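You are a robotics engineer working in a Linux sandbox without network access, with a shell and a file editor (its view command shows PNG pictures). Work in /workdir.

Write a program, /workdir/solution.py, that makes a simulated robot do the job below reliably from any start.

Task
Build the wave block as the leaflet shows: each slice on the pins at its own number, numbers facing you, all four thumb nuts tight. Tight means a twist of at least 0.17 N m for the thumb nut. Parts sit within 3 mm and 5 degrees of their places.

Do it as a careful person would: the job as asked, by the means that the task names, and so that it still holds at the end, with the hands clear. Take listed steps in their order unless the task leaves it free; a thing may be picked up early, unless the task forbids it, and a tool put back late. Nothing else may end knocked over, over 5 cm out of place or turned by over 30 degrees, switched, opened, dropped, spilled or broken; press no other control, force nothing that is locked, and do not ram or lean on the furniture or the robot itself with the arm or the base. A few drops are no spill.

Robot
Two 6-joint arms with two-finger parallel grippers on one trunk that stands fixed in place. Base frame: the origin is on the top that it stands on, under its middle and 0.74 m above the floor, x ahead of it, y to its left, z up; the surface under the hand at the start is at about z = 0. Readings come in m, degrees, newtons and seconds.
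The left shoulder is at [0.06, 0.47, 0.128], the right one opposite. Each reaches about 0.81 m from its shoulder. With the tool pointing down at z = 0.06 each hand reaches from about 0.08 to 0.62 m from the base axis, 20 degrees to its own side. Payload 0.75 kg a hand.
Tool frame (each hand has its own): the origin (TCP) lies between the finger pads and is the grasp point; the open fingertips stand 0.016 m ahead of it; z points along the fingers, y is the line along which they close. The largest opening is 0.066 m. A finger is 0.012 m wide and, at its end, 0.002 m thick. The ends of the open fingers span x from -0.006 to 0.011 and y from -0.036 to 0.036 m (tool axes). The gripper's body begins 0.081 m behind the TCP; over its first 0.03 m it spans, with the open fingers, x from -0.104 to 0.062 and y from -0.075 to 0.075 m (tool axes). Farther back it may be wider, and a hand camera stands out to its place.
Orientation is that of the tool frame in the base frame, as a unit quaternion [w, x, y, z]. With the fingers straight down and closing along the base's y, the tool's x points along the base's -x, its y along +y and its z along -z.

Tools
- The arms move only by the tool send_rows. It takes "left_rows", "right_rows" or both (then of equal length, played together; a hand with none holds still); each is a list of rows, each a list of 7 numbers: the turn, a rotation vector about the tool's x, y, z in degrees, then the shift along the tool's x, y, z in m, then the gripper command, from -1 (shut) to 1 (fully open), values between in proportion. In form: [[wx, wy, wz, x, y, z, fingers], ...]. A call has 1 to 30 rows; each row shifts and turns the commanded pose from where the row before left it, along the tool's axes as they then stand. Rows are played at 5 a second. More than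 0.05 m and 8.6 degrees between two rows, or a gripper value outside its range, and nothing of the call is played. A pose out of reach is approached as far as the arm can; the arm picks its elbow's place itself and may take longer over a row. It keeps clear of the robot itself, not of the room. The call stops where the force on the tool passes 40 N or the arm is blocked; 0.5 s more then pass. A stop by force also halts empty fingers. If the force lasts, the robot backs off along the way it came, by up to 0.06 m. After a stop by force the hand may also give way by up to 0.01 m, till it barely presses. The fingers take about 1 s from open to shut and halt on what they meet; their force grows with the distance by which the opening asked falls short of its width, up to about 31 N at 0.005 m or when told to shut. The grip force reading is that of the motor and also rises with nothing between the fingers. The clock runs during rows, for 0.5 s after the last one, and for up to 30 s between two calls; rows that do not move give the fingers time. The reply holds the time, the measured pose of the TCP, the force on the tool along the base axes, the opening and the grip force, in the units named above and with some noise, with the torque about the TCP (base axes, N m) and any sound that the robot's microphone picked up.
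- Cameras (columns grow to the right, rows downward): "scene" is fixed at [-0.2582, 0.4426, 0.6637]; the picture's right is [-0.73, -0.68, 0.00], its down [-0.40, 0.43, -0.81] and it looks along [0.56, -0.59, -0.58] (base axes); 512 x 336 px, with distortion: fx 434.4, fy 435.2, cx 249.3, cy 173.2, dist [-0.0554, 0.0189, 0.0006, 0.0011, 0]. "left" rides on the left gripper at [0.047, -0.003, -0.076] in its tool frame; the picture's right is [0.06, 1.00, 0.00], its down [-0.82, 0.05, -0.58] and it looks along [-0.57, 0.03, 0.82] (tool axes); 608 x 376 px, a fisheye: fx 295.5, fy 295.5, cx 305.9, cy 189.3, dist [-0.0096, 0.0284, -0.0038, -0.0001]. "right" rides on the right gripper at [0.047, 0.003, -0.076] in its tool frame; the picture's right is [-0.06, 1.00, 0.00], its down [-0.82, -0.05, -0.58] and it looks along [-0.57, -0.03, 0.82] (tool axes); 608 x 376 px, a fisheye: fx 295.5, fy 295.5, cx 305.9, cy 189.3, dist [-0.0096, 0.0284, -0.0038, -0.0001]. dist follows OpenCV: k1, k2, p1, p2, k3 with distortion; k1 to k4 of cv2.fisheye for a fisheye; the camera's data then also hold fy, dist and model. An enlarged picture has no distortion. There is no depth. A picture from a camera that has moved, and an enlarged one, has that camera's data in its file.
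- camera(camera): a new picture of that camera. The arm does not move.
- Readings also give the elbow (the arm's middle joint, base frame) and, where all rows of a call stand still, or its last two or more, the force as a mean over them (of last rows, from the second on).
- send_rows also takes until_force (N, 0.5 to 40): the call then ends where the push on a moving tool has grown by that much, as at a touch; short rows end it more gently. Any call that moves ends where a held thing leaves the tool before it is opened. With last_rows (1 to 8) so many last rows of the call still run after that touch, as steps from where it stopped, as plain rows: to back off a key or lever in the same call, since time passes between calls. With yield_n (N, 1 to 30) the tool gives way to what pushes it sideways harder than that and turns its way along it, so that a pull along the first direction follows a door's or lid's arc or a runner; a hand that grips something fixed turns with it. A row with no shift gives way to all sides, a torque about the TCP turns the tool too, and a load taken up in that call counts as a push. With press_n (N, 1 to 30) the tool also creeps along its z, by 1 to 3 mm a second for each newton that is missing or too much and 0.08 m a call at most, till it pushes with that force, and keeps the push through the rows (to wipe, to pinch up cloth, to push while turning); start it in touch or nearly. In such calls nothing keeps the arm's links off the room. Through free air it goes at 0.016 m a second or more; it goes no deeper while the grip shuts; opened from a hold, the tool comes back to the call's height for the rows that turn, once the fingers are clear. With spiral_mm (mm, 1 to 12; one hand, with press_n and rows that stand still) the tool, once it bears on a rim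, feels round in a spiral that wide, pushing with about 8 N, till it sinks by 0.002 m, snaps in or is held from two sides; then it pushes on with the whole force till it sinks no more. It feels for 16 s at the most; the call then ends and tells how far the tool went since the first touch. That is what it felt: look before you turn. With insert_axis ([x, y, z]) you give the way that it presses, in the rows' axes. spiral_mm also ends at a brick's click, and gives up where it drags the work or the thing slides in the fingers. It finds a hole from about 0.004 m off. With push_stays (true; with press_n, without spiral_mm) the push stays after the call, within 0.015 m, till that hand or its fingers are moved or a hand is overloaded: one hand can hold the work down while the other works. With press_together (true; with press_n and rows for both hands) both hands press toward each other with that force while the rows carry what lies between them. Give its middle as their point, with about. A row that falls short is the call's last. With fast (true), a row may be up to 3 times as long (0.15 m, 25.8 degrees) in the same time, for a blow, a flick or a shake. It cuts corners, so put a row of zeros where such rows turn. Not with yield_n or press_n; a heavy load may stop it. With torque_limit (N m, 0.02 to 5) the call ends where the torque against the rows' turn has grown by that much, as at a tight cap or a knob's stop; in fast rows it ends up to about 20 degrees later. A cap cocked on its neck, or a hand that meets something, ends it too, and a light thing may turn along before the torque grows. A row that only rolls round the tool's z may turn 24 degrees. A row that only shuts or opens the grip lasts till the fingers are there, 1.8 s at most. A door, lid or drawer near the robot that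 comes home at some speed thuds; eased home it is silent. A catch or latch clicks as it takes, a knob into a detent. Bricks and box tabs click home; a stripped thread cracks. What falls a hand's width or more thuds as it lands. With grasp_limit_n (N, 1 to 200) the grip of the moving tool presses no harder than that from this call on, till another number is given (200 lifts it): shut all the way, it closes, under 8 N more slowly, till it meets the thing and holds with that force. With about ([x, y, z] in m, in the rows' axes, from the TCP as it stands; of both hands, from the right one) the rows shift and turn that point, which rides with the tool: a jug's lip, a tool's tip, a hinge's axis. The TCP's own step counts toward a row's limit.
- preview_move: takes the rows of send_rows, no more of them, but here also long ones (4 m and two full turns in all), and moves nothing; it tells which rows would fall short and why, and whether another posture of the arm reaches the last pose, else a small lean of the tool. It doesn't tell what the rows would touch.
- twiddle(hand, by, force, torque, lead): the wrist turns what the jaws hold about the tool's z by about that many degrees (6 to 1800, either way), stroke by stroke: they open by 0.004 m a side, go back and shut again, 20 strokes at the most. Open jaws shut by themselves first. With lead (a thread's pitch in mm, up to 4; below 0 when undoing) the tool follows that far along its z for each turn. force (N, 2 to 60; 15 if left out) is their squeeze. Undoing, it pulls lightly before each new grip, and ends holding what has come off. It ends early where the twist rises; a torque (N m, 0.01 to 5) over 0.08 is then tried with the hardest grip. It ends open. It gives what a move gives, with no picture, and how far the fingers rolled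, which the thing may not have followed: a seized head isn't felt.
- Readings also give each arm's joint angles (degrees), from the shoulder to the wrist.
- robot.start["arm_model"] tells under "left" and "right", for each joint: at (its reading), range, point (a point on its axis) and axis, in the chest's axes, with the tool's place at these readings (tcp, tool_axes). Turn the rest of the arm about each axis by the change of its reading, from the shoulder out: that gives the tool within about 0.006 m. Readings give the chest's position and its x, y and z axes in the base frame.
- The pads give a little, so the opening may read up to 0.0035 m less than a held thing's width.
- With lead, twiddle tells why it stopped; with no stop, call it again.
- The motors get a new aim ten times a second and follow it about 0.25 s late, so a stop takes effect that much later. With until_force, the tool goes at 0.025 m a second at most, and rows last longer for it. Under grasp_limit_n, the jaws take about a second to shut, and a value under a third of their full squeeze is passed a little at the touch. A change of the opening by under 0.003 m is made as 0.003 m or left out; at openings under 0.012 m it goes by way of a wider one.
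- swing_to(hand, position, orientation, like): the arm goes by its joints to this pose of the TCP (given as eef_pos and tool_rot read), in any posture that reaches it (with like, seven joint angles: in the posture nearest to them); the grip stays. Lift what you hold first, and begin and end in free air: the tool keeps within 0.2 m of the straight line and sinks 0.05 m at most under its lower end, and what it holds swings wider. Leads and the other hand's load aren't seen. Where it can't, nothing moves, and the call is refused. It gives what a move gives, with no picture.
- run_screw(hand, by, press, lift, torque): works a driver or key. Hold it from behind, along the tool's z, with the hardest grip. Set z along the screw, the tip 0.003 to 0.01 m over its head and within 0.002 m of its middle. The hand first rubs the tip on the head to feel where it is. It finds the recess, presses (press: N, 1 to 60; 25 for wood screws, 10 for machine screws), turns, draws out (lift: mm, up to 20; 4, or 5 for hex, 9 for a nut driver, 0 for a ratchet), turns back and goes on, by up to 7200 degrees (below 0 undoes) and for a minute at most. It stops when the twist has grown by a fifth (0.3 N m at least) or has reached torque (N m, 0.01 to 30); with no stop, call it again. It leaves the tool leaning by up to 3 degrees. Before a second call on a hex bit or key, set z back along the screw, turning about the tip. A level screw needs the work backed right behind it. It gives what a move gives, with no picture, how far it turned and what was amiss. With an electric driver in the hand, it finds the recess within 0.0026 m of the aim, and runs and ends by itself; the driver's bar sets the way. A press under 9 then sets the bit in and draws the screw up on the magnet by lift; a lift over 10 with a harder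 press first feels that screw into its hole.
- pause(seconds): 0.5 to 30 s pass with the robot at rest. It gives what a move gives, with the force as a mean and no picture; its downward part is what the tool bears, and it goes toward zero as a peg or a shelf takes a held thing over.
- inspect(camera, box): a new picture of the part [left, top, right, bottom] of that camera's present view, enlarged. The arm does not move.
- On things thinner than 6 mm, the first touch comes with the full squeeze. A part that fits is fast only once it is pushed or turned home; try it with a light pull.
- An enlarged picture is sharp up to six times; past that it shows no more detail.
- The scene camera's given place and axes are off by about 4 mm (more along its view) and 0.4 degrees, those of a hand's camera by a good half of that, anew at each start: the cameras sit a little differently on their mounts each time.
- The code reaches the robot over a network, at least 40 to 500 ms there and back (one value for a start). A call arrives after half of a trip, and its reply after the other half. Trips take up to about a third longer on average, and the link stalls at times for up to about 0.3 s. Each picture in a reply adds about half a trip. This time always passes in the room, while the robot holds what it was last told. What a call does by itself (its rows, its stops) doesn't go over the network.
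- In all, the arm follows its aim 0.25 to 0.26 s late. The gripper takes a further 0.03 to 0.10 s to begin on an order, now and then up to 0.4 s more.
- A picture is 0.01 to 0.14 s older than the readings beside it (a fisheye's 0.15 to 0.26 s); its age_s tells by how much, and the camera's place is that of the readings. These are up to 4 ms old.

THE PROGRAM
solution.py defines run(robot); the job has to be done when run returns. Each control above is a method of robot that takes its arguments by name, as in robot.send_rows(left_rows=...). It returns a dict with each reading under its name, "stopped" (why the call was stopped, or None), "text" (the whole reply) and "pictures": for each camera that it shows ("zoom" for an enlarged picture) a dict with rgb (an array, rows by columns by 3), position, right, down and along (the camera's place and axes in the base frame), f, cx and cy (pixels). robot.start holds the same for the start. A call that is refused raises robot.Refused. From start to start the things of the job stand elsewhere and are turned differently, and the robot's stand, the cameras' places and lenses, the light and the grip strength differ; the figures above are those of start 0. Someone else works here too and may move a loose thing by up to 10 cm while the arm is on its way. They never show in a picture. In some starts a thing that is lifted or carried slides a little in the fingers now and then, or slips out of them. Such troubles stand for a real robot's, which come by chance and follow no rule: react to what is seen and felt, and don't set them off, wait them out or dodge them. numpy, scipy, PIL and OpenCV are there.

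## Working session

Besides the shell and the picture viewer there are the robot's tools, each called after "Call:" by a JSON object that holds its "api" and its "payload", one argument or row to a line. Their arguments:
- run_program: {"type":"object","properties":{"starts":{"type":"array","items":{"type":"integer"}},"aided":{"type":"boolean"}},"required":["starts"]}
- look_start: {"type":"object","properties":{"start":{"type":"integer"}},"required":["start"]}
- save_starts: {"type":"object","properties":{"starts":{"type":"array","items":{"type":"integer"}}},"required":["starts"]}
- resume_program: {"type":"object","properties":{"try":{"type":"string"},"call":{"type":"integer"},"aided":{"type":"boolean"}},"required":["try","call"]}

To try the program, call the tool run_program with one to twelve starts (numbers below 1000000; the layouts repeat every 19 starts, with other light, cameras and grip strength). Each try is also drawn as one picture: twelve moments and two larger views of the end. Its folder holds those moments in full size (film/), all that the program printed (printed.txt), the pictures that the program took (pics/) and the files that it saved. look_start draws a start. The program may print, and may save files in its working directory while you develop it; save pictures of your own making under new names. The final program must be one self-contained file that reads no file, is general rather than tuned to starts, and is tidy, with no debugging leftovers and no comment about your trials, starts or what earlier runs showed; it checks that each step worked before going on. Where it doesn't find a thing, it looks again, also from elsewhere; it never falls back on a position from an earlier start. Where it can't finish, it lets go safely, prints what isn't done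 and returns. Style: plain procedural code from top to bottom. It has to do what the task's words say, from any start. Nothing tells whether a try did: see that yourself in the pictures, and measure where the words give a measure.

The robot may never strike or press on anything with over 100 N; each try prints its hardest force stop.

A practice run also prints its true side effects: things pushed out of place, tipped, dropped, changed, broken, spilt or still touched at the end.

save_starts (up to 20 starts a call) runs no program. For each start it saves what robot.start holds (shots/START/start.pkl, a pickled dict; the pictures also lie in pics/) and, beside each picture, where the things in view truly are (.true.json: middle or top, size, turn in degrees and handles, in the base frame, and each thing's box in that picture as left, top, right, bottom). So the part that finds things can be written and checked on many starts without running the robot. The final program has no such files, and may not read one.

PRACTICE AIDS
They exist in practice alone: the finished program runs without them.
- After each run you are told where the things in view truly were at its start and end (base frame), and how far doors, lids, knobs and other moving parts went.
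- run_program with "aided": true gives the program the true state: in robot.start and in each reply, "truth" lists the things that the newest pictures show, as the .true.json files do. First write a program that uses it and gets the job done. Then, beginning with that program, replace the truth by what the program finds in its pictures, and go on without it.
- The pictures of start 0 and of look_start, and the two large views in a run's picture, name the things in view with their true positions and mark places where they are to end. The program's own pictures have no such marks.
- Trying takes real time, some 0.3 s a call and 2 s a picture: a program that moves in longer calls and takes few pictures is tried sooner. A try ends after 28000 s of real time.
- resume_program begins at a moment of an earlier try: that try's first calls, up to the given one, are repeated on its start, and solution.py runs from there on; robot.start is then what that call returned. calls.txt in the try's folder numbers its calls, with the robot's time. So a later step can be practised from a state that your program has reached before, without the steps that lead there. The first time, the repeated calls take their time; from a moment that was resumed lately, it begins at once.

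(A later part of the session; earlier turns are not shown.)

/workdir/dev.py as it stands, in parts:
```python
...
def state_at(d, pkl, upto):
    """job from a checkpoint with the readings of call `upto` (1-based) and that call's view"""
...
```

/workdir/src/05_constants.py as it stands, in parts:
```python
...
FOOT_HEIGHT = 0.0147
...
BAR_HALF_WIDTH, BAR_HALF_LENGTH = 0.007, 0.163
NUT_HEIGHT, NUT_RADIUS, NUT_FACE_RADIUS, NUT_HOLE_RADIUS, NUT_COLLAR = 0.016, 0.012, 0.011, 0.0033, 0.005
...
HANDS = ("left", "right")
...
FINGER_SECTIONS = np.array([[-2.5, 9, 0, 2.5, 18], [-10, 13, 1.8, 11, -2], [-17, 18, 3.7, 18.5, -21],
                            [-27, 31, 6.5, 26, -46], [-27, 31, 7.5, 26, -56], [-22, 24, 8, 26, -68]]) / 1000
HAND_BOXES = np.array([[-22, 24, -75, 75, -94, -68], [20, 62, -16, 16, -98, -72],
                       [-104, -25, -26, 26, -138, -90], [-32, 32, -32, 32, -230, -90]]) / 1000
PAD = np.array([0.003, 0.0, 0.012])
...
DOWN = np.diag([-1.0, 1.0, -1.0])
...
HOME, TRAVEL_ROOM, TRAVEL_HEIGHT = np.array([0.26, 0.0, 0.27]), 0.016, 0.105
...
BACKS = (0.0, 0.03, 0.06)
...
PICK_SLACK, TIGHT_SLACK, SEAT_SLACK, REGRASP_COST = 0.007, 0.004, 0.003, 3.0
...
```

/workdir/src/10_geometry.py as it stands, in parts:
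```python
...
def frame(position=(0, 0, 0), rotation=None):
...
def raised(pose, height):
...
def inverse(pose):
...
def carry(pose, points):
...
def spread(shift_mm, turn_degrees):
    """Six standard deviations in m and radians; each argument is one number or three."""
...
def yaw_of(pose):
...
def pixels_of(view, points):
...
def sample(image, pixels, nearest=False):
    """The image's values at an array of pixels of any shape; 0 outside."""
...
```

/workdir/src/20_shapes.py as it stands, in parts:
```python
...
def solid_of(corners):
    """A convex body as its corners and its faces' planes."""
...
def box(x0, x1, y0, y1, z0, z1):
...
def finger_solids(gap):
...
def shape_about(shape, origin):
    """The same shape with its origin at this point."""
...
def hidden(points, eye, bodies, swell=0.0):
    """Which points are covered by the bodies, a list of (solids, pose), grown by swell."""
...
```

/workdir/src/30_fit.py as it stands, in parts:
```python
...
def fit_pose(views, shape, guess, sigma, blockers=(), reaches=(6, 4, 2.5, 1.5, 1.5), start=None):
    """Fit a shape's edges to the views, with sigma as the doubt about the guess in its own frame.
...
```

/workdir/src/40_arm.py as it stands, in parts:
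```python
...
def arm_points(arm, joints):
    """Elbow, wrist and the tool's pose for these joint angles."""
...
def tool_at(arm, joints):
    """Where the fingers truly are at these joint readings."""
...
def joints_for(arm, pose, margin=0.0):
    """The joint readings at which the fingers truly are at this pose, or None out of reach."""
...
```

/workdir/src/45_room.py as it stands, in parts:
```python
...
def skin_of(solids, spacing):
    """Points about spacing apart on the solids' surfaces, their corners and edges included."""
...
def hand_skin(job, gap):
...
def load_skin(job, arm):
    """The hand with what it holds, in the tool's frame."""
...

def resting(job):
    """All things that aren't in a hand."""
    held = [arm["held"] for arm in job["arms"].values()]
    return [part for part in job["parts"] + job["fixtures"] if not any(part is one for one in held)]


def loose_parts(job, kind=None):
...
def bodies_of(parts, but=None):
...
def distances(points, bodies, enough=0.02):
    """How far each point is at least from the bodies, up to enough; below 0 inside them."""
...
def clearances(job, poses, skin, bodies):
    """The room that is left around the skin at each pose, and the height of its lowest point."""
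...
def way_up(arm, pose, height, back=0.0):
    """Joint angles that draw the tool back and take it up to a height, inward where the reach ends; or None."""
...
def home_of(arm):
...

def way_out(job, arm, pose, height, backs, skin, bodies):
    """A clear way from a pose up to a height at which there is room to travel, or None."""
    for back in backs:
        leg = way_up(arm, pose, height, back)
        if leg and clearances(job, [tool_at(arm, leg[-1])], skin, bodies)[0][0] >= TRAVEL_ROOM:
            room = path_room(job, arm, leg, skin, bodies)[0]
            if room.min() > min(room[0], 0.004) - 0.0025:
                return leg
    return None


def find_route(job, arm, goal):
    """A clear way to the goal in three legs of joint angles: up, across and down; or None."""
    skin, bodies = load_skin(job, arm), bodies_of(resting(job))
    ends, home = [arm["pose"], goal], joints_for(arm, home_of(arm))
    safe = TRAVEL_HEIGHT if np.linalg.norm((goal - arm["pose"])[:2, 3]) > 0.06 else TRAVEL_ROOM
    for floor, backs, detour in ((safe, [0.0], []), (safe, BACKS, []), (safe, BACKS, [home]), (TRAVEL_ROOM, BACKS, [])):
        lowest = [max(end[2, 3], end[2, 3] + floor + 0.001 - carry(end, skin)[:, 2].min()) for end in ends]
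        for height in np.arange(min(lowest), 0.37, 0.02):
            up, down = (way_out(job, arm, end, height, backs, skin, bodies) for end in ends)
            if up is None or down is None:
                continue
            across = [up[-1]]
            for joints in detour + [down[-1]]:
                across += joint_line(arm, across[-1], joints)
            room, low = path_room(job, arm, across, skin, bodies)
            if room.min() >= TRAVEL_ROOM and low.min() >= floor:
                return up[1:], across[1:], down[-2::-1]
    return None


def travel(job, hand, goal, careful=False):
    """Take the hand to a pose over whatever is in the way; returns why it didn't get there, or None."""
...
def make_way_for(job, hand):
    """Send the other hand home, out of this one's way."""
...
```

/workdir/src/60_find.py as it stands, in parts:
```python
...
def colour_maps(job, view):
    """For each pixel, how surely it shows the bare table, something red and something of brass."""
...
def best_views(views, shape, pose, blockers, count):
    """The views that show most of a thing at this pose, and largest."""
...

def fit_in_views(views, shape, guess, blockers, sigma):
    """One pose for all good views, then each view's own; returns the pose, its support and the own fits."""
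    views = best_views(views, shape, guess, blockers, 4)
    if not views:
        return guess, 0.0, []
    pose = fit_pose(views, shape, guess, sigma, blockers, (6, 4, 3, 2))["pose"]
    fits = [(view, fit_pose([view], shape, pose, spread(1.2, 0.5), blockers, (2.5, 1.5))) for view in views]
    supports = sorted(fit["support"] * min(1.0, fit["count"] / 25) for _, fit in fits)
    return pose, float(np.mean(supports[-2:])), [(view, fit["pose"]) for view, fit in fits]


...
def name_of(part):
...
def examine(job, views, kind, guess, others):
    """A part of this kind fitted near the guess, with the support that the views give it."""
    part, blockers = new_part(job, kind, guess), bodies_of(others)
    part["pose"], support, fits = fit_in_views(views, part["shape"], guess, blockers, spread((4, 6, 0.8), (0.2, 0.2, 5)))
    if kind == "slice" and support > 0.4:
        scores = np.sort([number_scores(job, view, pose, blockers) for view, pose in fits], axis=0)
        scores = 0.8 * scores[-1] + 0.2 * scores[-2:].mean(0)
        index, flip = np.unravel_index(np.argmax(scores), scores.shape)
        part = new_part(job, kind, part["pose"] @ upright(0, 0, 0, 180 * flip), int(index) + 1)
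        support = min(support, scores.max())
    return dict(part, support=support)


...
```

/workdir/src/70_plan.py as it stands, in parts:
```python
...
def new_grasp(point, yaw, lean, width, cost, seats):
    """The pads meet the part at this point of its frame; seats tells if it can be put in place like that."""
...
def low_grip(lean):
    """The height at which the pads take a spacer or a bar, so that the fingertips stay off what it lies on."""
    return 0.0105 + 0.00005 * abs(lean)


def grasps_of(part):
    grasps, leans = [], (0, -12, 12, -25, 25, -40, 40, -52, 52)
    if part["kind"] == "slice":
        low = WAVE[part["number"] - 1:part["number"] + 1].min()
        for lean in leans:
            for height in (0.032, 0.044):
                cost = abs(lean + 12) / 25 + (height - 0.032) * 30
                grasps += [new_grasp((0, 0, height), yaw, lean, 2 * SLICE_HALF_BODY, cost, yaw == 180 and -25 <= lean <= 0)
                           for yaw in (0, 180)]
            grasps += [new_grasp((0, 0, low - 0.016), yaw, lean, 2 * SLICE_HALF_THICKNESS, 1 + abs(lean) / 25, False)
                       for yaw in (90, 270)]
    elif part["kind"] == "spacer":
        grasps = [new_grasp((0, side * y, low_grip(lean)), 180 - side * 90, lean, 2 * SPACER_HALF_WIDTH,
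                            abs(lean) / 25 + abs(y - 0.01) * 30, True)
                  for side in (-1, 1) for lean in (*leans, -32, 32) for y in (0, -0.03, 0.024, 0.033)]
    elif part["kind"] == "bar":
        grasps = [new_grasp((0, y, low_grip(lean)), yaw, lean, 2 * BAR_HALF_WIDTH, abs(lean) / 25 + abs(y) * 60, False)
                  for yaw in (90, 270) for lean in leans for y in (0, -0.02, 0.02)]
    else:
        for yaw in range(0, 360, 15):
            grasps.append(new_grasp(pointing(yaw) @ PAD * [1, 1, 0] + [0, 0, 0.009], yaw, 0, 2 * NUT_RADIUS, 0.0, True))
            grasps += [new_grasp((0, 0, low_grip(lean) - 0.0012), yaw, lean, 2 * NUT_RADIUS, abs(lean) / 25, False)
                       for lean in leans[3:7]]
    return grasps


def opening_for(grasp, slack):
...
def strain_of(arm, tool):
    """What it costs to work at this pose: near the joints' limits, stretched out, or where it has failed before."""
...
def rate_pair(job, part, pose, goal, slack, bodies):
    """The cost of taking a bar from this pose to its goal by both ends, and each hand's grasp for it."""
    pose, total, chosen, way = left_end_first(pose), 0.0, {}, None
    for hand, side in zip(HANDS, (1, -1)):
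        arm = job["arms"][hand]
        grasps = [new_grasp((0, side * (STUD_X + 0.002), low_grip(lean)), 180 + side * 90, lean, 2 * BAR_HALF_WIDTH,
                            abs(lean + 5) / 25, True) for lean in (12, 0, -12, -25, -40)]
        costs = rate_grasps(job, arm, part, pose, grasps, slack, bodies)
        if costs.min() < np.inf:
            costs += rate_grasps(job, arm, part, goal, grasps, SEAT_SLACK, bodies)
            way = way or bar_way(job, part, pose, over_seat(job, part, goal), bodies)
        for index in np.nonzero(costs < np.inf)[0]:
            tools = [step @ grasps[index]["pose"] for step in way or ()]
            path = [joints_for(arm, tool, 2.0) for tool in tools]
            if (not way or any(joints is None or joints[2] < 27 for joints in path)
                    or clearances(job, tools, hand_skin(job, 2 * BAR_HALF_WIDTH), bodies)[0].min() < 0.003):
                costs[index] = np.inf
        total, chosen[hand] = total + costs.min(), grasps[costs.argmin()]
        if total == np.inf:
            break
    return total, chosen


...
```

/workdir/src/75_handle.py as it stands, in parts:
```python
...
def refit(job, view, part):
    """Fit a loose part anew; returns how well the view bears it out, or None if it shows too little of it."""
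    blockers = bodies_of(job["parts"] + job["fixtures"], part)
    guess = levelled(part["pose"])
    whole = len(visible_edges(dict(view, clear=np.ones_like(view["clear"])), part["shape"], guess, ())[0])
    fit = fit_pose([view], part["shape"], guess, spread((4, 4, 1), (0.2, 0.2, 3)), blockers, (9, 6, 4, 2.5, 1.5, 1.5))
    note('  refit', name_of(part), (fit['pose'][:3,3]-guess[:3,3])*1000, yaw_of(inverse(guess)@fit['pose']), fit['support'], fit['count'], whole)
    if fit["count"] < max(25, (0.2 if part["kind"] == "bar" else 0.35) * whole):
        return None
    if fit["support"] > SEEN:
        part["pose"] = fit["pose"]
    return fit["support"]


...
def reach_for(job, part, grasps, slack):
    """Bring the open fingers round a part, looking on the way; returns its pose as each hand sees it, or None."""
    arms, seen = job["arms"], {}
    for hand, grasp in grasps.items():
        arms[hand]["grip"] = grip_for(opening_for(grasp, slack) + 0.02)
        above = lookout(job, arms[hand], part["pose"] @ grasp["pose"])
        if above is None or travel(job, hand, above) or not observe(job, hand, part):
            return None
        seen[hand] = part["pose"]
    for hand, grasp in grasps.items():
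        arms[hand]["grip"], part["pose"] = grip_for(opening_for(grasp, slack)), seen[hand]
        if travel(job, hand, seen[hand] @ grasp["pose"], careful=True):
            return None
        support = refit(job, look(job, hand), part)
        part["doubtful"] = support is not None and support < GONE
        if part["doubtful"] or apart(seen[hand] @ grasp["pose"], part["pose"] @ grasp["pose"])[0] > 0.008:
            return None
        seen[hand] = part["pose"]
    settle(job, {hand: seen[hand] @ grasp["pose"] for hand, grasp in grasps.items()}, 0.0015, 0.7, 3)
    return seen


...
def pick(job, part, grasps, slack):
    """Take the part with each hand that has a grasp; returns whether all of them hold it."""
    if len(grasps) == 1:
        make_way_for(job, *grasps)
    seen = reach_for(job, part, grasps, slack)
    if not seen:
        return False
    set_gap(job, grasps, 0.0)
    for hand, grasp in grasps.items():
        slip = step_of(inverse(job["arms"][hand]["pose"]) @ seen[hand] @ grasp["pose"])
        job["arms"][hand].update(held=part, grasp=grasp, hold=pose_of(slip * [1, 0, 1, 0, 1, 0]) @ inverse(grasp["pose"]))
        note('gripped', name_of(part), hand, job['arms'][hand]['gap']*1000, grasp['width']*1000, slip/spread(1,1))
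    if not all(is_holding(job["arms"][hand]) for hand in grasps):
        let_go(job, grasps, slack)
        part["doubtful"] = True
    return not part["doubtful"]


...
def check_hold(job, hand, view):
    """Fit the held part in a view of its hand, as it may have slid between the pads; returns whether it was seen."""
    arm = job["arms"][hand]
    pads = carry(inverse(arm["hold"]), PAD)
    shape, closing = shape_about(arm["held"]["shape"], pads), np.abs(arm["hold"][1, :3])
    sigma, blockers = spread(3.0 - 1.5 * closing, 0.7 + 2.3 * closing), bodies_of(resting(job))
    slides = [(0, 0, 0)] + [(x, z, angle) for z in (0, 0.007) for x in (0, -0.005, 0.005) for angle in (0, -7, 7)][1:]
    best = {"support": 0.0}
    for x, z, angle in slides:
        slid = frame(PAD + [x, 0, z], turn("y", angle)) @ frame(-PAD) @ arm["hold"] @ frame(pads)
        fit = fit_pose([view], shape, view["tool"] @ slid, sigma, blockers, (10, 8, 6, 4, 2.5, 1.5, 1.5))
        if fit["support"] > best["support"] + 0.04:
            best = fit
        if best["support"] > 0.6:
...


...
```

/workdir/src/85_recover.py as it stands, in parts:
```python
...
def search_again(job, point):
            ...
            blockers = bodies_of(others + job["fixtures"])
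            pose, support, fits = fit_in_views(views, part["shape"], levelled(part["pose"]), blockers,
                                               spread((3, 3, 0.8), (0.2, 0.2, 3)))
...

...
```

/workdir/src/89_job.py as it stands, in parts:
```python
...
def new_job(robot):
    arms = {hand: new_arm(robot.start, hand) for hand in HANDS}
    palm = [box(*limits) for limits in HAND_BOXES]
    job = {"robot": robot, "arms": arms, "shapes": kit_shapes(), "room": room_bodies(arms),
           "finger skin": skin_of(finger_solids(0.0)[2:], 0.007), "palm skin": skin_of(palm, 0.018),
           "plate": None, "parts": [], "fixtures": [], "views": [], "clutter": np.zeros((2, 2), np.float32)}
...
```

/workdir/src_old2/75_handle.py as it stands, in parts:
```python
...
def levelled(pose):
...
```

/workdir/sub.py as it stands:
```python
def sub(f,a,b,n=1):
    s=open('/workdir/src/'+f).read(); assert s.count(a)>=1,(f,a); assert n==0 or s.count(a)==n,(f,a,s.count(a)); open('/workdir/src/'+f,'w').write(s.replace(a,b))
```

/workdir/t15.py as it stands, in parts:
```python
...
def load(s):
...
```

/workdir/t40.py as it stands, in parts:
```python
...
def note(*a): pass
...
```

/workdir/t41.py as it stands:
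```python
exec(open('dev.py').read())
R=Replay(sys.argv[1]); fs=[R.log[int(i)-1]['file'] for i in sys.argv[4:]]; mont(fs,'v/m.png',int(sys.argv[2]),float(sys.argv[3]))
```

```bash
cd /workdir; grep "plan a nut\|LOST\|FAILED\|NOT PICKED\|search_again\|no route\|again\|checkpoint nut" runs/019_start102/notes.txt | cut -c1-150 | head -40; grep -h "seated" runs/019_*/notes.txt | awk '{ if ($(NF-1)<0.45) print }' | cut -c1-120 | head -30; python3 - <<'E'
import re,glob,numpy as np
for f in sorted(glob.glob('/workdir/runs/019_*/notes.txt')):
    for l in open(f):
        m=re.match(r'\[(\d+)\]   seated (slice \d+|a \w+) \[([^\]]*)\] ([\d.]+) (\d+)',l)
        if m:
            v=np.array(m.group(3).split(),float)
            if np.linalg.norm(v[:3])>2.5 or np.linalg.norm(v[3:])>4 or float(m.group(4))<=0.4 or int(m.group(5))<20: print(f[14:26+6],l.strip())
E
```

```text
[430] plan a nut [ 0.03 -0.15] cost 0.52 seat [ 0.24 -0.04] [('right', 0, 24)]
[431] no route right [ 0.3  -0.34  0.11] [ 0.03 -0.15  0.06]
[431] NOT PICKED a nut False
[431] plan a nut [ 0.03 -0.15] cost 0.82 seat [ 0.24 -0.04] [('right', 0, 24)]
[494] checkpoint nut0
[494] plan a nut [ 0.2  -0.37] cost inf
[494] plan a nut [ 0.18 -0.32] cost 1.93 seat [ 0.3  -0.34] [('right', 0, 24)]
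[622] checkpoint nut1
[622] plan a nut [0.21 0.1 ] cost 3.44 seat [ 0.3  -0.04] [('left', 0, 24)]
[692] checkpoint nut2
[692] plan a nut [ 0.2  -0.37] cost inf
[692] plan a nut [ 0.2  -0.37] cost inf
[113]   seated slice 2 [ 1.62  0.4  -1.55  0.46 -1.39 -0.28] 0.16 132
019_start103/notes [736]   seated a nut [ 0.56 -1.33  3.51  0.97 -1.04  0.21] 0.57 81
019_start105/notes [901]   seated a nut [-0.42 -1.24  3.71 -0.89 -1.81  0.19] 0.67 81
019_start105/notes [919]   seated a nut [-1.19 -0.63  5.55  0.25  0.47 -0.13] 0.64 82
019_start109/notes [113]   seated slice 2 [ 1.62  0.4  -1.55  0.46 -1.39 -0.28] 0.16 132
019_start112/notes [350]   seated a spacer [-0.17  2.    1.67  0.13 -0.37  0.17] 0.89 94
019_start96/notes. [441]   seated a bar [-1.42 -1.88  2.44 -0.71 -0.21  0.23] 0.54 119
019_start97/notes. [568]   seated a bar [-0.62  1.62  2.15  1.05  1.16  0.14] 0.61 130
```

```bash
cd /workdir; grep "seated a nut" runs/019_start10[35]/notes.txt | cut -c1-120; awk -F'[][]' '$2>=830 && $2<=920' runs/019_start105/notes.txt | grep -v "settle" | cut -c1-150 | tail -62; python3 t41.py runs/019_start105 2 1.0 901 919
```

```text
runs/019_start103/notes.txt:[508]   seated a nut [ 0.35  0.76  1.8  -0.02 -0.24  0.14] 0.68 80
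runs/019_start103/notes.txt:[667]   seated a nut [0.42 0.21 0.68 0.2  0.02 0.16] 0.63 81
runs/019_start103/notes.txt:[736]   seated a nut [ 0.56 -1.33  3.51  0.97 -1.04  0.21] 0.57 81
runs/019_start103/notes.txt:[909]   seated a nut [ 0.71  0.8  -0.16  0.97 -0.83  0.19] 0.76 82
runs/019_start103/notes.txt:[925]   seated a nut [-0.05  0.08  0.64  0.24  0.02  0.02] 0.64 82
runs/019_start103/notes.txt:[937]   seated a nut [ 0.33  0.44  0.89 -0.14 -0.09  0.2 ] 0.61 81
runs/019_start103/notes.txt:[952]   seated a nut [ 0.69  0.41 -0.01 -0.02  0.17  0.22] 0.68 82
runs/019_start103/notes.txt:[970]   seated a nut [0.44 0.22 0.74 0.03 0.02 0.05] 0.63 82
runs/019_start105/notes.txt:[540]   seated a nut [-0.23  0.26  1.63 -0.48  0.16  0.14] 0.66 82
runs/019_start105/notes.txt:[685]   seated a nut [ 0.55  0.5   0.05  0.2   0.09 -0.05] 0.72 81
runs/019_start105/notes.txt:[758]   seated a nut [-0.08 -0.45  1.33 -0.67 -0.98  0.12] 0.76 82
runs/019_start105/notes.txt:[879]   seated a nut [-0.82  0.08 -0.38  0.86 -0.14 -0.06] 0.69 80
runs/019_start105/notes.txt:[901]   seated a nut [-0.42 -1.24  3.71 -0.89 -1.81  0.19] 0.67 81
runs/019_start105/notes.txt:[919]   seated a nut [-1.19 -0.63  5.55  0.25  0.47 -0.13] 0.64 82
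runs/019_start105/notes.txt:[935]   seated a nut [ 0.55  0.32  0.42 -0.06 -0.23 -0.02] 0.77 82
runs/019_start105/notes.txt:[945]   seated a nut [-0.78  0.02 -0.4   0.8  -0.05  0.19] 0.69 82
[845]   stroke -8.72 21.30 [0.21 0.62 0.36] 0.09
[846]   back [0.21 0.35 0.27] 1.07
[847]   stroke -7.84 21.30 [0.12 0.62 0.16] 0.09
[848]   back [0.31 0.25 0.17] 1.20
[849]   stroke -7.28 21.30 [0.13 0.62 0.06] -0.01
[850]   back [ 0.42 -0.04  0.47] 1.16
[851]   stroke -8.32 21.30 [0.02 0.32 0.26] 0.06
[852]   back [ 0.13 -0.55  0.26] 1.21
[853]   stroke -7.28 21.30 [-0.25 -0.08  0.25] 0.03
[854]   back [ 0.52 -0.45  0.16] 0.74
[855]   stroke -7.46 21.30 [-0.06  0.22  0.26] 0.03
[856]   back [0.71 0.05 0.27] 0.45
[857]   stroke -8.45 21.30 [ 0.12  0.32 -0.04] 0.06
[858]   back [ 0.03 -0.35 -0.04] 1.48
[859]   stroke -7.85 21.30 [ 0.13  0.22 -0.04] 0.02
[860]   back [0.51 0.26 0.27] 1.48
[861]   stroke -7.84 21.30 [0.51 0.72 0.16] 0.07
[862]   back [ 0.62 -0.34  0.26] 1.22
[863]   stroke -7.87 21.30 [ 0.03  0.32 -0.04] 0.05
[864]   back [ 0.12  0.05 -0.04] 1.52
[865]   stroke -7.65 21.30 [ 0.22  0.62 -0.14] 0.08
[866]   back [ 0.52 -0.24 -0.03] 1.17
[867]   stroke -7.07 21.30 [0.04 0.23 0.06] -0.04
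[868]   back [ 0.02 -0.15  0.16] 1.03
[869]   stroke -7.92 21.30 [0.02 0.32 0.06] 0.04
[870]   back [0.61 0.26 0.37] 1.14
[871] stopped: stopped in row 5 (right hand): the torque grew by the amount asked; the commanded pose is now the measured one
[871]   stroke -16.40 21.30 [0.02 0.55 0.06] -0.24
[873]   back [-0.29  0.1   0.06] -1.21
[874]    twist -51.49 [ 0.18 -0.09  0.26] [-1.8 -2.1  0.1] 21.90 [ 240.44 -292.76   65.94]
[875]    twist -47.55 [ 0.2  -0.1   0.32] [-2.8 -2.7 -0.3] 21.90 [ 240.46 -292.71   65.84]
[876]    twist -43.65 [ 0.19 -0.14  0.39] [-1.7 -4.  -0.5] 22.00 [ 240.59 -293.34   66.04]
[879]   plate [ 0.58 -1.1   1.94  0.14 -0.07  0.03] 0.65 910
[879]   seated a nut [-0.82  0.08 -0.38  0.86 -0.14 -0.06] 0.69 80
[879] checkpoint tightened
[879] checkpoint nut3
[888]   back [-0.08  0.13 -1.26] 0.10
[889]    twist -30.03 [0.18 0.07 0.3 ] [ 1.7 -4.7  5.8] 22.80 [298.7    5.93  64.97]
[890]    twist -25.80 [0.03 0.16 0.23] [ 0.5 -2.9  5.2] 23.00 [298.54   6.17  65.07]
[891]    twist -21.39 [0.16 0.06 0.17] [ 1.  -4.   5.1] 22.80 [298.5    6.2   64.96]
[892]    twist -17.14 [0.17 0.04 0.14] [ 1.7 -5.4  7.4] 22.60 [298.68   6.05  64.81]
[893]    twist -13.06 [-0.05  0.01  0.07] [-0.1  3.7  4.5] 22.40 [298.5    6.33  64.78]
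[894]    twist -8.51 [ 0.17  0.07 -0.03] [ 2.1 -4.6  7.9] 21.70 [298.45   6.55  64.6 ]
[895]    twist -4.89 [0.19 0.12 0.11] [ 0.7 -4.6  6.5] 21.30 [298.72   6.35  64.3 ]
[896]    twist -1.81 [0.11 0.05 0.3 ] [ 1.8 -3.9  5.5] 21.30 [298.67   6.36  64.18]
[897]    twist 1.86 [-0.09 -0.14  0.39] [-2.9  2.6  2.4] 21.50 [298.71   6.46  64.11]
[898]    twist 5.58 [-0.2  -0.03  0.44] [-3.2  5.6  2.1] 21.50 [298.64   6.41  64.18]
[901]   plate [1.33 2.27 1.01 0.36 0.11 0.13] 0.51 202
[901]   seated a nut [-0.42 -1.24  3.71 -0.89 -1.81  0.19] 0.67 81
[901] checkpoint tightened
[908]   back [ 0.72 -0.26 -0.06] -0.00
[909]    twist -73.84 [0.18 0.12 0.22] [ 0.5 -2.5  0. ] 23.00 [238.55   5.04  66.32]
[910]    twist -69.54 [-0.16  0.    0.13] [-1.1  3.2 -0.6] 22.80 [238.27   5.07  66.44]
[911]    twist -65.21 [-0.2  -0.18  0.08] [-1.3  4.1 -1.4] 22.40 [238.2    5.03  66.54]
[912]    twist -60.96 [0.2  0.09 0.05] [ 1.8 -5.4  1.3] 22.20 [238.24   4.99  66.51]
[913]    twist -57.12 [0.07 0.12 0.  ] [ 0.2 -3.5 -0.2] 21.50 [238.06   5.15  66.52]
[914]    twist -53.57 [-0.23 -0.15  0.13] [-2.7  4.8 -3. ] 21.30 [238.09   5.17  66.63]
[915]    twist -50.83 [ 0.1  -0.06  0.4 ] [-0.2 -3.5 -0.2] 21.30 [238.13   5.02  66.6 ]
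[916]    twist -46.96 [ 0.03 -0.09  0.44] [-1.  -2.5  4.2] 21.70 [237.46   5.44  66.71]
[919]   plate [-0.26  1.06  1.8  -0.01  0.23  0.08] 0.50 245
[919]   seated a nut [-1.19 -0.63  5.55  0.25  0.47 -0.13] 0.64 82
[919] checkpoint tightened
```

View /workdir/v/m.png

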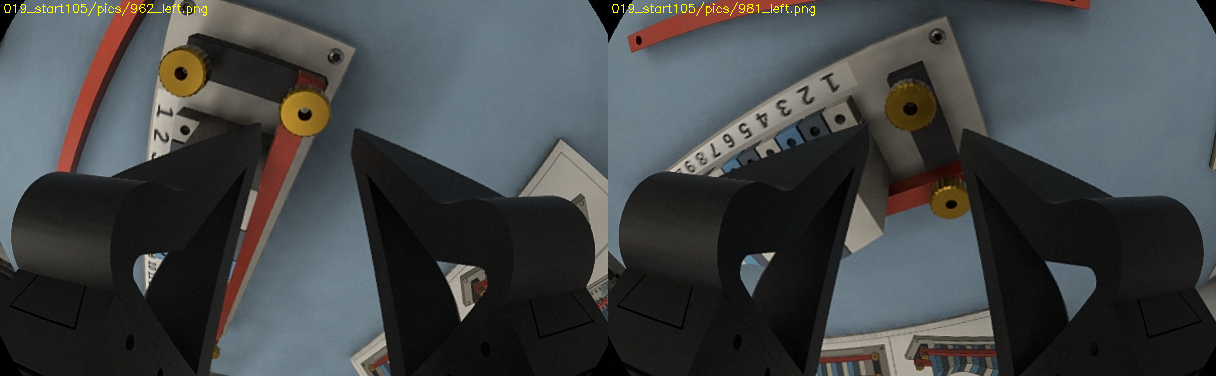

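```bash
cd /workdir; cat > t44.py <<'E'
exec(open('dev.py').read())
job=pickle.load(open('runs/019_start102/job_nut2_692.pkl','rb'))
print(job['plate'][:3,3], yaw_of(job['plate']))
p=loose_parts(job)[0]; print(p['pose'][:3,3]*1000, carry(inverse(job['plate']),p['pose'][:3,3])*1000, p['support'])
arm=job['arms']['right']; G=grasps_of(p); bodies=bodies_of(resting(job),p)
for g in G:
    tool=p['pose']@g['pose']; s=strain_of(arm,tool)
    if s<np.inf:
        sk=hand_skin(job,opening_for(g,TIGHT_SLACK)); 
        print(round(yaw_of(g['pose']@inverse(frame(rotation=DOWN)))),g['lean'],round(s,1),'parts %.1f'%(1000*distances(carry(tool,sk),bodies).min()),'room %.1f'%(1000*distances(carry(tool,sk),job['room']).min()), '%.1f'%(clearances(job,[tool],sk,[])[0][0]*1000))
E
python3 t44.py | head -70; grep "refit a nut" runs/019_start102/notes.txt | head; python3 t41.py runs/019_start102 2 1.0 496 12
```

```text
[ 0.27 -0.19  0.  ] -90.12507081474858
[ 199.99 -373.48   -0.04] [178.85 -73.03  -0.04] 0.812917061635758
0 0 0.5 parts 3.5 room -1.4 -1.4
0 25 0.2 parts -5.2 room 20.0 20.0
0 40 0.2 parts -7.7 room 20.0 20.0
15 0 0.5 parts 9.2 room 1.0 1.0
15 25 0.1 parts 0.6 room 20.0 20.0
15 40 0.1 parts -6.7 room 20.0 20.0
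30 0 0.4 parts 6.0 room 1.0 1.0
30 25 0.0 parts -6.3 room 20.0 20.0
30 40 0.0 parts -8.9 room 20.0 20.0
45 0 0.4 parts 3.1 room 1.0 1.0
45 25 0.1 parts -8.3 room 20.0 20.0
45 40 0.1 parts -8.4 room 20.0 20.0
60 0 0.5 parts -1.2 room 1.0 1.0
60 25 0.1 parts -7.8 room 20.0 20.0
60 40 0.1 parts -7.7 room 20.0 20.0
75 0 0.5 parts -4.9 room -3.0 -3.0
75 25 0.2 parts -6.8 room 20.0 20.0
75 40 0.2 parts -6.7 room 20.0 20.0
90 0 0.6 parts -5.3 room -3.0 -3.0
90 -25 1.5 parts -6.4 room -17.9 -17.9
90 25 0.3 parts -6.8 room 8.3 8.3
90 -40 1.8 parts -3.6 room -33.0 -33.0
90 40 0.3 parts -7.1 room 20.0 20.0
105 0 0.6 parts -5.8 room -3.0 -3.0
105 -25 1.3 parts -4.7 room -17.9 -17.9
105 25 0.4 parts -6.8 room -0.1 -0.1
105 -40 1.4 parts -5.0 room -33.0 -33.0
105 40 0.4 parts -6.1 room 4.5 4.5
120 0 0.7 parts -5.8 room -3.0 -3.0
120 -25 1.1 parts -6.2 room -17.2 -17.2
120 25 0.6 parts -6.2 room -4.7 -4.7
120 -40 1.1 parts -6.7 room -14.5 -14.5
120 40 0.4 parts -4.4 room -6.4 -6.4
135 0 0.7 parts -4.7 room -3.0 -3.0
135 -25 0.9 parts -6.2 room -1.9 -1.9
135 25 0.9 parts -6.2 room -19.5 -19.5
135 -40 1.0 parts -6.7 room -3.4 -3.4
135 40 0.8 parts -3.3 room -21.7 -21.7
150 0 0.8 parts -4.7 room -3.0 -3.0
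150 -25 0.7 parts -5.0 room 1.6 1.6
150 25 1.2 parts -4.9 room -19.5 -19.5
150 -40 1.1 parts -4.2 room 11.6 11.6
150 40 1.2 parts -3.3 room -35.5 -35.5
165 0 0.8 parts -4.1 room -3.0 -3.0
165 -25 0.9 parts -5.0 room 13.6 13.6
165 25 1.5 parts -1.2 room -19.5 -19.5
165 -40 1.3 parts -5.2 room 20.0 20.0
180 0 0.9 parts 0.9 room 0.5 0.5
180 -25 1.2 parts -3.5 room 20.0 20.0
180 -40 1.5 parts -7.8 room 20.0 20.0
-165 0 0.9 parts 4.5 room -9.7 -9.7
-120 0 0.9 parts -4.2 room -4.3 -4.3
-105 0 0.9 parts -4.7 room -3.0 -3.0
-105 -25 1.3 parts -5.9 room 20.0 20.0
-90 0 0.8 parts -5.8 room -3.0 -3.0
-90 -25 1.0 parts -6.2 room 5.3 5.3
-90 25 1.4 parts -6.2 room -19.5 -19.5
-90 -40 1.5 parts -6.7 room 20.0 20.0
-90 40 1.5 parts -4.3 room -35.5 -35.5
-75 0 0.8 parts -5.8 room -3.0 -3.0
-75 -25 0.8 parts -6.2 room 1.6 1.6
-75 25 1.1 parts -4.9 room -19.5 -19.5
-75 -40 1.3 parts -6.7 room 2.5 2.5
-75 40 1.1 parts -4.9 room -33.4 -33.4
-60 0 0.7 parts -5.8 room -3.0 -3.0
-60 -25 1.0 parts -6.4 room -6.3 -6.3
-60 25 0.8 parts -6.8 room -16.1 -16.1
-60 -40 1.2 parts -4.2 room -3.4 -3.4
[81]   refit a nut [0. 0. 0.] 0.00 0.00 0 0
[175]   refit a nut [-1.85  1.08  0.43] 0.12 0.75 82 82
[246]   refit a nut [ 0.71 -0.76 -0.19] -0.00 0.74 82 82
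[301]   refit a nut [1.15 0.81 0.06] 0.04 0.72 82 82
[434]   refit a nut [ 2.54 -0.61  1.25] -0.45 0.63 82 82
[437]   refit a nut [ 0.25 -0.41  1.79] -0.22 0.56 82 82
[496]   refit a nut [ 0.95 -1.41 -0.04] 0.02 0.73 76 81
[496]   refit a nut [ 1.04 -1.33  0.28] 0.15 0.66 80 80
[499]   refit a nut [ 0.45 -0.27  0.33] 0.27 0.73 80 80
[625]   refit a nut [ 0.28 -3.66  0.66] 0.03 0.69 80 79Traceback (most recent call last):
  File "/workdir/t41.py", line 2, in <module>
    R=Replay(sys.argv[1]); fs=[R.log[int(i)-1]['file'] for i in sys.argv[4:]]; mont(fs,'v/m.png',int(sys.argv[2]),float(sys.argv[3]))
                               ~~~~~~~~~~~~~~~^^^^^^^^
KeyError: 'file'
```

View /workdir/v/m.png

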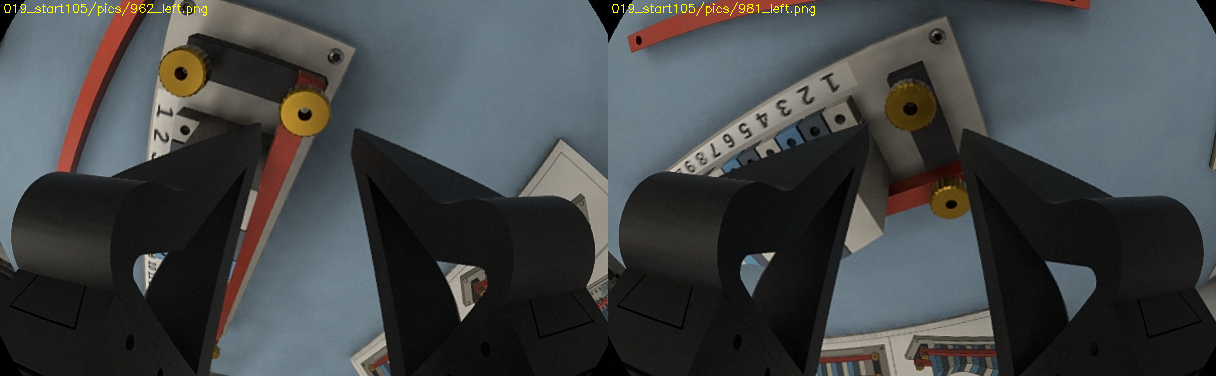

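```bash
cd /workdir; cp -r src src_old3; cat > e1.py <<'E'
from sub import sub
# other arm as an obstacle; tighter room as a fallback
sub('45_room.py','''def resting(job):''','''def arm_bodies(arm):
    """An arm's hand and forearm."""
    links = arm_points(arm, arm["joints"] + arm["offsets"])[:2]
    forearm = solid_of(np.vstack([point + box(*[-0.03, 0.03] * 3)["corners"] for point in links]))
    return [([box(*limits) for limits in HAND_BOXES] + finger_solids(arm["gap"]), arm["pose"]), ([forearm], np.eye(4))]


def resting(job):''')
sub('45_room.py','''def way_out(job, arm, pose, height, backs, skin, bodies):
    """A clear way from a pose up to a height at which there is room to travel, or None."""
    for back in backs:
        leg = way_up(arm, pose, height, back)
        if leg and clearances(job, [tool_at(arm, leg[-1])], skin, bodies)[0][0] >= TRAVEL_ROOM:''','''def way_out(job, arm, pose, height, backs, need, skin, bodies):
    """A clear way from a pose up to a height at which the hand has the room that it needs, or None."""
    for back in backs:
        leg = way_up(arm, pose, height, back)
        if leg and clearances(job, [tool_at(arm, leg[-1])], skin, bodies)[0][0] >= need:''')
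sub('45_room.py','''    skin, bodies = load_skin(job, arm), bodies_of(resting(job))
    ends, home = [arm["pose"], goal], joints_for(arm, home_of(arm))
    safe = TRAVEL_HEIGHT if np.linalg.norm((goal - arm["pose"])[:2, 3]) > 0.06 else TRAVEL_ROOM
    for floor, backs, detour in ((safe, [0.0], []), (safe, BACKS, []), (safe, BACKS, [home]), (TRAVEL_ROOM, BACKS, [])):
        lowest = [max(end[2, 3], end[2, 3] + floor + 0.001 - carry(end, skin)[:, 2].min()) for end in ends]
        for height in np.arange(min(lowest), 0.37, 0.02):
            up, down = (way_out(job, arm, end, height, backs, skin, bodies) for end in ends)
''','''    other = job["arms"][HANDS[arm["hand"] == HANDS[0]]]
    skin, bodies = load_skin(job, arm), bodies_of(resting(job)) + arm_bodies(other)
    ends, home = [arm["pose"], goal], joints_for(arm, home_of(arm))
    safe = TRAVEL_HEIGHT if np.linalg.norm((goal - arm["pose"])[:2, 3]) > 0.06 else TRAVEL_ROOM
    choices = [(safe, [0.0], [], TRAVEL_ROOM)]
    for need in (TRAVEL_ROOM, TRAVEL_ROOM / 2):
        choices += [(safe, BACKS, [], need), (safe, BACKS, [home], need), (TRAVEL_ROOM, BACKS, [], need)]
    for floor, backs, detour, need in choices:
        lowest = [max(end[2, 3], end[2, 3] + floor + 0.001 - carry(end, skin)[:, 2].min()) for end in ends]
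        for height in np.arange(min(lowest), 0.37, 0.02):
            up, down = (way_out(job, arm, end, height, backs, need, skin, bodies) for end in ends)
''')
sub('45_room.py','if room.min() >= TRAVEL_ROOM and low.min() >= floor:','if room.min() >= need and low.min() >= floor:')
sub('75_handle.py','''    if len(grasps) == 1:
        make_way_for(job, *grasps)
''','''    make_way_for(job, next(iter(grasps)))
''')
# deeper grips
sub('70_plan.py','''    """The height at which the pads take a spacer or a bar, so that the fingertips stay off what it lies on."""
    return 0.0105 + 0.00005 * abs(lean)''','''    """The height at which the pads take a low part, so that the fingertips just stay off what it lies on."""
    return 0.002 + 0.006 * (math.cos(math.radians(lean)) + abs(math.sin(math.radians(lean))))''')
sub('70_plan.py','''            grasps += [new_grasp((0, 0, low_grip(lean) - 0.0012), yaw, lean, 2 * NUT_RADIUS, abs(lean) / 25, False)
                       for lean in leans[3:7]]''','''            grasps += [new_grasp((0, 0, low_grip(lean)), yaw, lean, 2 * NUT_RADIUS, abs(lean) / 25, False)
                       for lean in leans[1:7]]''')
sub('89_job.py','''"finger skin": skin_of(finger_solids(0.0)[2:], 0.007), "palm skin": skin_of(palm, 0.018),''','''"finger skin": fingers, "palm skin": skin_of([box(*limits) for limits in HAND_BOXES], 0.018),''')
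sub('89_job.py','''    palm = [box(*limits) for limits in HAND_BOXES]
''','''    # The very tips may come nearer to what a part lies on than the rest of the hand may come to anything.
    fingers = np.minimum(skin_of(finger_solids(0.0)[2:], 0.007), [1, 1, FINGER_SECTIONS[0, 4] - 0.0025])
''')
sub('75_handle.py','if travel(job, hand, seen[hand] @ grasp["pose"], careful=True):','if travel(job, hand, raised(seen[hand] @ grasp["pose"], 0.0025), careful=True):')
# bars along their length
sub('60_find.py','''def fit_in_views(views, shape, guess, blockers, sigma):
    """One pose for all good views, then each view's own; returns the pose, its support and the own fits."""
    views = best_views(views, shape, guess, blockers, 4)
    if not views:
        return guess, 0.0, []
    pose = fit_pose(views, shape, guess, sigma, blockers, (6, 4, 3, 2))["pose"]
''','''def slid_to_ends(job, views, part, pose, blockers):
    """A bar's long edges fit anywhere along it, so its pose is slid to where the views show the red to end."""
    if part["kind"] != "bar":
        return pose
    ys, shifts = np.arange(-0.32, 0.32, 0.002), np.arange(-0.15, 0.151, 0.002)
    line, wrong, reds = carry(pose, ys[:, None] * [0, 1, 0] + [0, 0, FOOT_HEIGHT / 2]), 200 * np.abs(shifts), 0
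    for view in views:
        eye, pixels = view["pose"][:3, 3], pixels_of(view, line)
        sights = np.abs((line - eye) @ pose[:3, :3])
        seen = (sample(view["clear"], pixels, True) > 0) & ~hidden(line, eye, blockers)
        red = sample(colour_maps(job, view)[..., 1], pixels) > 127
        covered = np.abs(ys - shifts[:, None]) < BAR_HALF_LENGTH + BAR_HALF_WIDTH * sights[:, 1] / sights[:, ::2].max(1)
        wrong = wrong + (covered != red) @ (seen * (0.5 + 0.5 * red) / np.sum(sights ** 2, axis=1))
        reds += np.sum(seen & red)
    return pose @ frame((0, shifts[wrong.argmin()] * (reds > 15), 0))


def fit_in_views(job, views, part, guess, blockers, sigma):
    """One pose for all good views, then each view's own; returns the pose, its support and the own fits."""
    shape = part["shape"]
    views = best_views(views, shape, guess, blockers, 4)
    if not views:
        return guess, 0.0, []
    pose = fit_pose(views, shape, slid_to_ends(job, views, part, guess, blockers), sigma, blockers, (6, 4, 3, 2))["pose"]
''')
sub('60_find.py','fit_in_views(views, part["shape"], guess, blockers,','fit_in_views(job, views, part, guess, blockers,')
sub('85_recover.py','fit_in_views(views, part["shape"], levelled','fit_in_views(job, views, part, levelled')
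sub('75_handle.py','''    guess = levelled(part["pose"])
    whole''','''    guess = slid_to_ends(job, [view], part, levelled(part["pose"]), blockers)
    whole''')
sub('75_handle.py','''    note('  refit', name_of(part), (fit['pose'][:3,3]-guess[:3,3])*1000''','''    note('  refit', name_of(part), (fit['pose'][:3,3]-levelled(part['pose'])[:3,3])*1000''')
sub('75_handle.py','''    arm = job["arms"][hand]
    pads = carry(inverse(arm["hold"]), PAD)
    shape, closing = shape_about(arm["held"]["shape"], pads), np.abs(arm["hold"][1, :3])
    sigma, blockers = spread(3.0 - 1.5 * closing, 0.7 + 2.3 * closing), bodies_of(resting(job))
''','''    arm, blockers = job["arms"][hand], bodies_of(resting(job))
    hold = inverse(view["tool"]) @ slid_to_ends(job, [view], arm["held"], view["tool"] @ arm["hold"], blockers)
    pads, closing = carry(inverse(hold), PAD), np.abs(hold[1, :3])
    shape, sigma = shape_about(arm["held"]["shape"], pads), spread(3.0 - 1.5 * closing, 0.7 + 2.3 * closing)
''')
sub('75_handle.py','frame(-PAD) @ arm["hold"] @ frame(pads)\n','frame(-PAD) @ hold @ frame(pads)\n')
E
python3 e1.py; cat > t42.py <<'E'
exec(open('dev.py').read())
d='runs/019_start111'; ims=[]
for call in (451,452,459,460):
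    job,v=state_at(d,d+'/job_failed_466.pkl',call)
    t=time.time(); check_hold(job,v['hand'],v); print(time.time()-t)
d='runs/019_start108'
for pk,calls in (('job_again_434',(436,438,442,446)),('job_again_519',(521,523,527,530)),('job_spacer1_395',(397,399,403,406))):
  for call in calls:
    job,v=state_at(d,d+'/'+pk+'.pkl',call)
    for p in loose_parts(job,'bar'): refit(job,v,p); print(call,p['pose'][:2,3]*1000)
E
python3 t42.py
```

```text
[0]   hold [-0.04 -7.12  0.12  1.44 -0.05 -1.69] 0.84 109 [0 0 7]
0.11441302299499512
[0]   hold [ 0.12 -9.72 -0.67  0.92 -0.12 -1.06] 0.74 119 [0 0 0]
0.04558873176574707
[0]   hold [-0.06 -7.71  0.32  0.28  0.04  0.04] 0.81 113 [0 0 0]
0.04415559768676758
[0]   hold [ 0.06 -9.45  0.12  0.29 -0.17  0.05] 0.73 120 [0 0 0]
0.04825234413146973
[0]   refit a bar [ 1.22 69.02 -0.31] 0.01 0.96 84 84
436 [466.72 120.86]
[0]   refit a bar [ 0.47 73.69  0.09] -0.11 0.96 91 94
438 [465.97 125.53]
[0]   refit a bar [ 0.94 37.83 -0.36] -0.04 0.74 66 71
442 [466.44  89.67]
[0]   refit a bar [-0.01 73.49  0.33] -0.06 0.91 62 64
446 [465.49 125.33]
[0]   refit a bar [-4.83 13.56 -0.54] 0.01 0.91 117 117
521 [362.66  46.75]
[0]   refit a bar [-6.36 16.31 -0.41] -0.21 0.90 126 127
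523 [361.14  49.5 ]
[0]   refit a bar [-5.2  14.08 -0.24] -0.00 0.78 82 84
527 [362.29  47.27]
[0]   refit a bar [-6.43 16.21  0.06] -0.17 0.88 125 126
530 [361.07  49.4 ]
[0]   refit a bar [ 1.63 -3.35 -0.8 ] 0.37 0.90 126 126
397 [ 369.99 -160.52]
[0]   refit a bar [ 0.43 -0.01 -0.37] 0.08 0.98 28 72
397 [507.23  80.57]
[0]   refit a bar [ 0.51 -1.94  0.08] 0.28 0.92 127 127
399 [ 368.87 -159.12]
[0]   refit a bar [ 0.85 -0.01 -0.03] 0.10 0.89 31 74
399 [507.66  80.56]
[0]   refit a bar [ 1.88 -3.46  0.05] 0.35 0.82 125 125
403 [ 370.25 -160.64]
[0]   refit a bar [ 0.4  -0.01 -0.03] 0.14 0.99 10 56
403 [506.81  80.57]
[0]   refit a bar [ 0.15 -1.98  0.24] 0.28 0.84 78 80
406 [ 368.52 -159.16]
[0]   refit a bar [0. 0. 0.] 0.00 0.00 0 12
406 [506.81  80.57]
```

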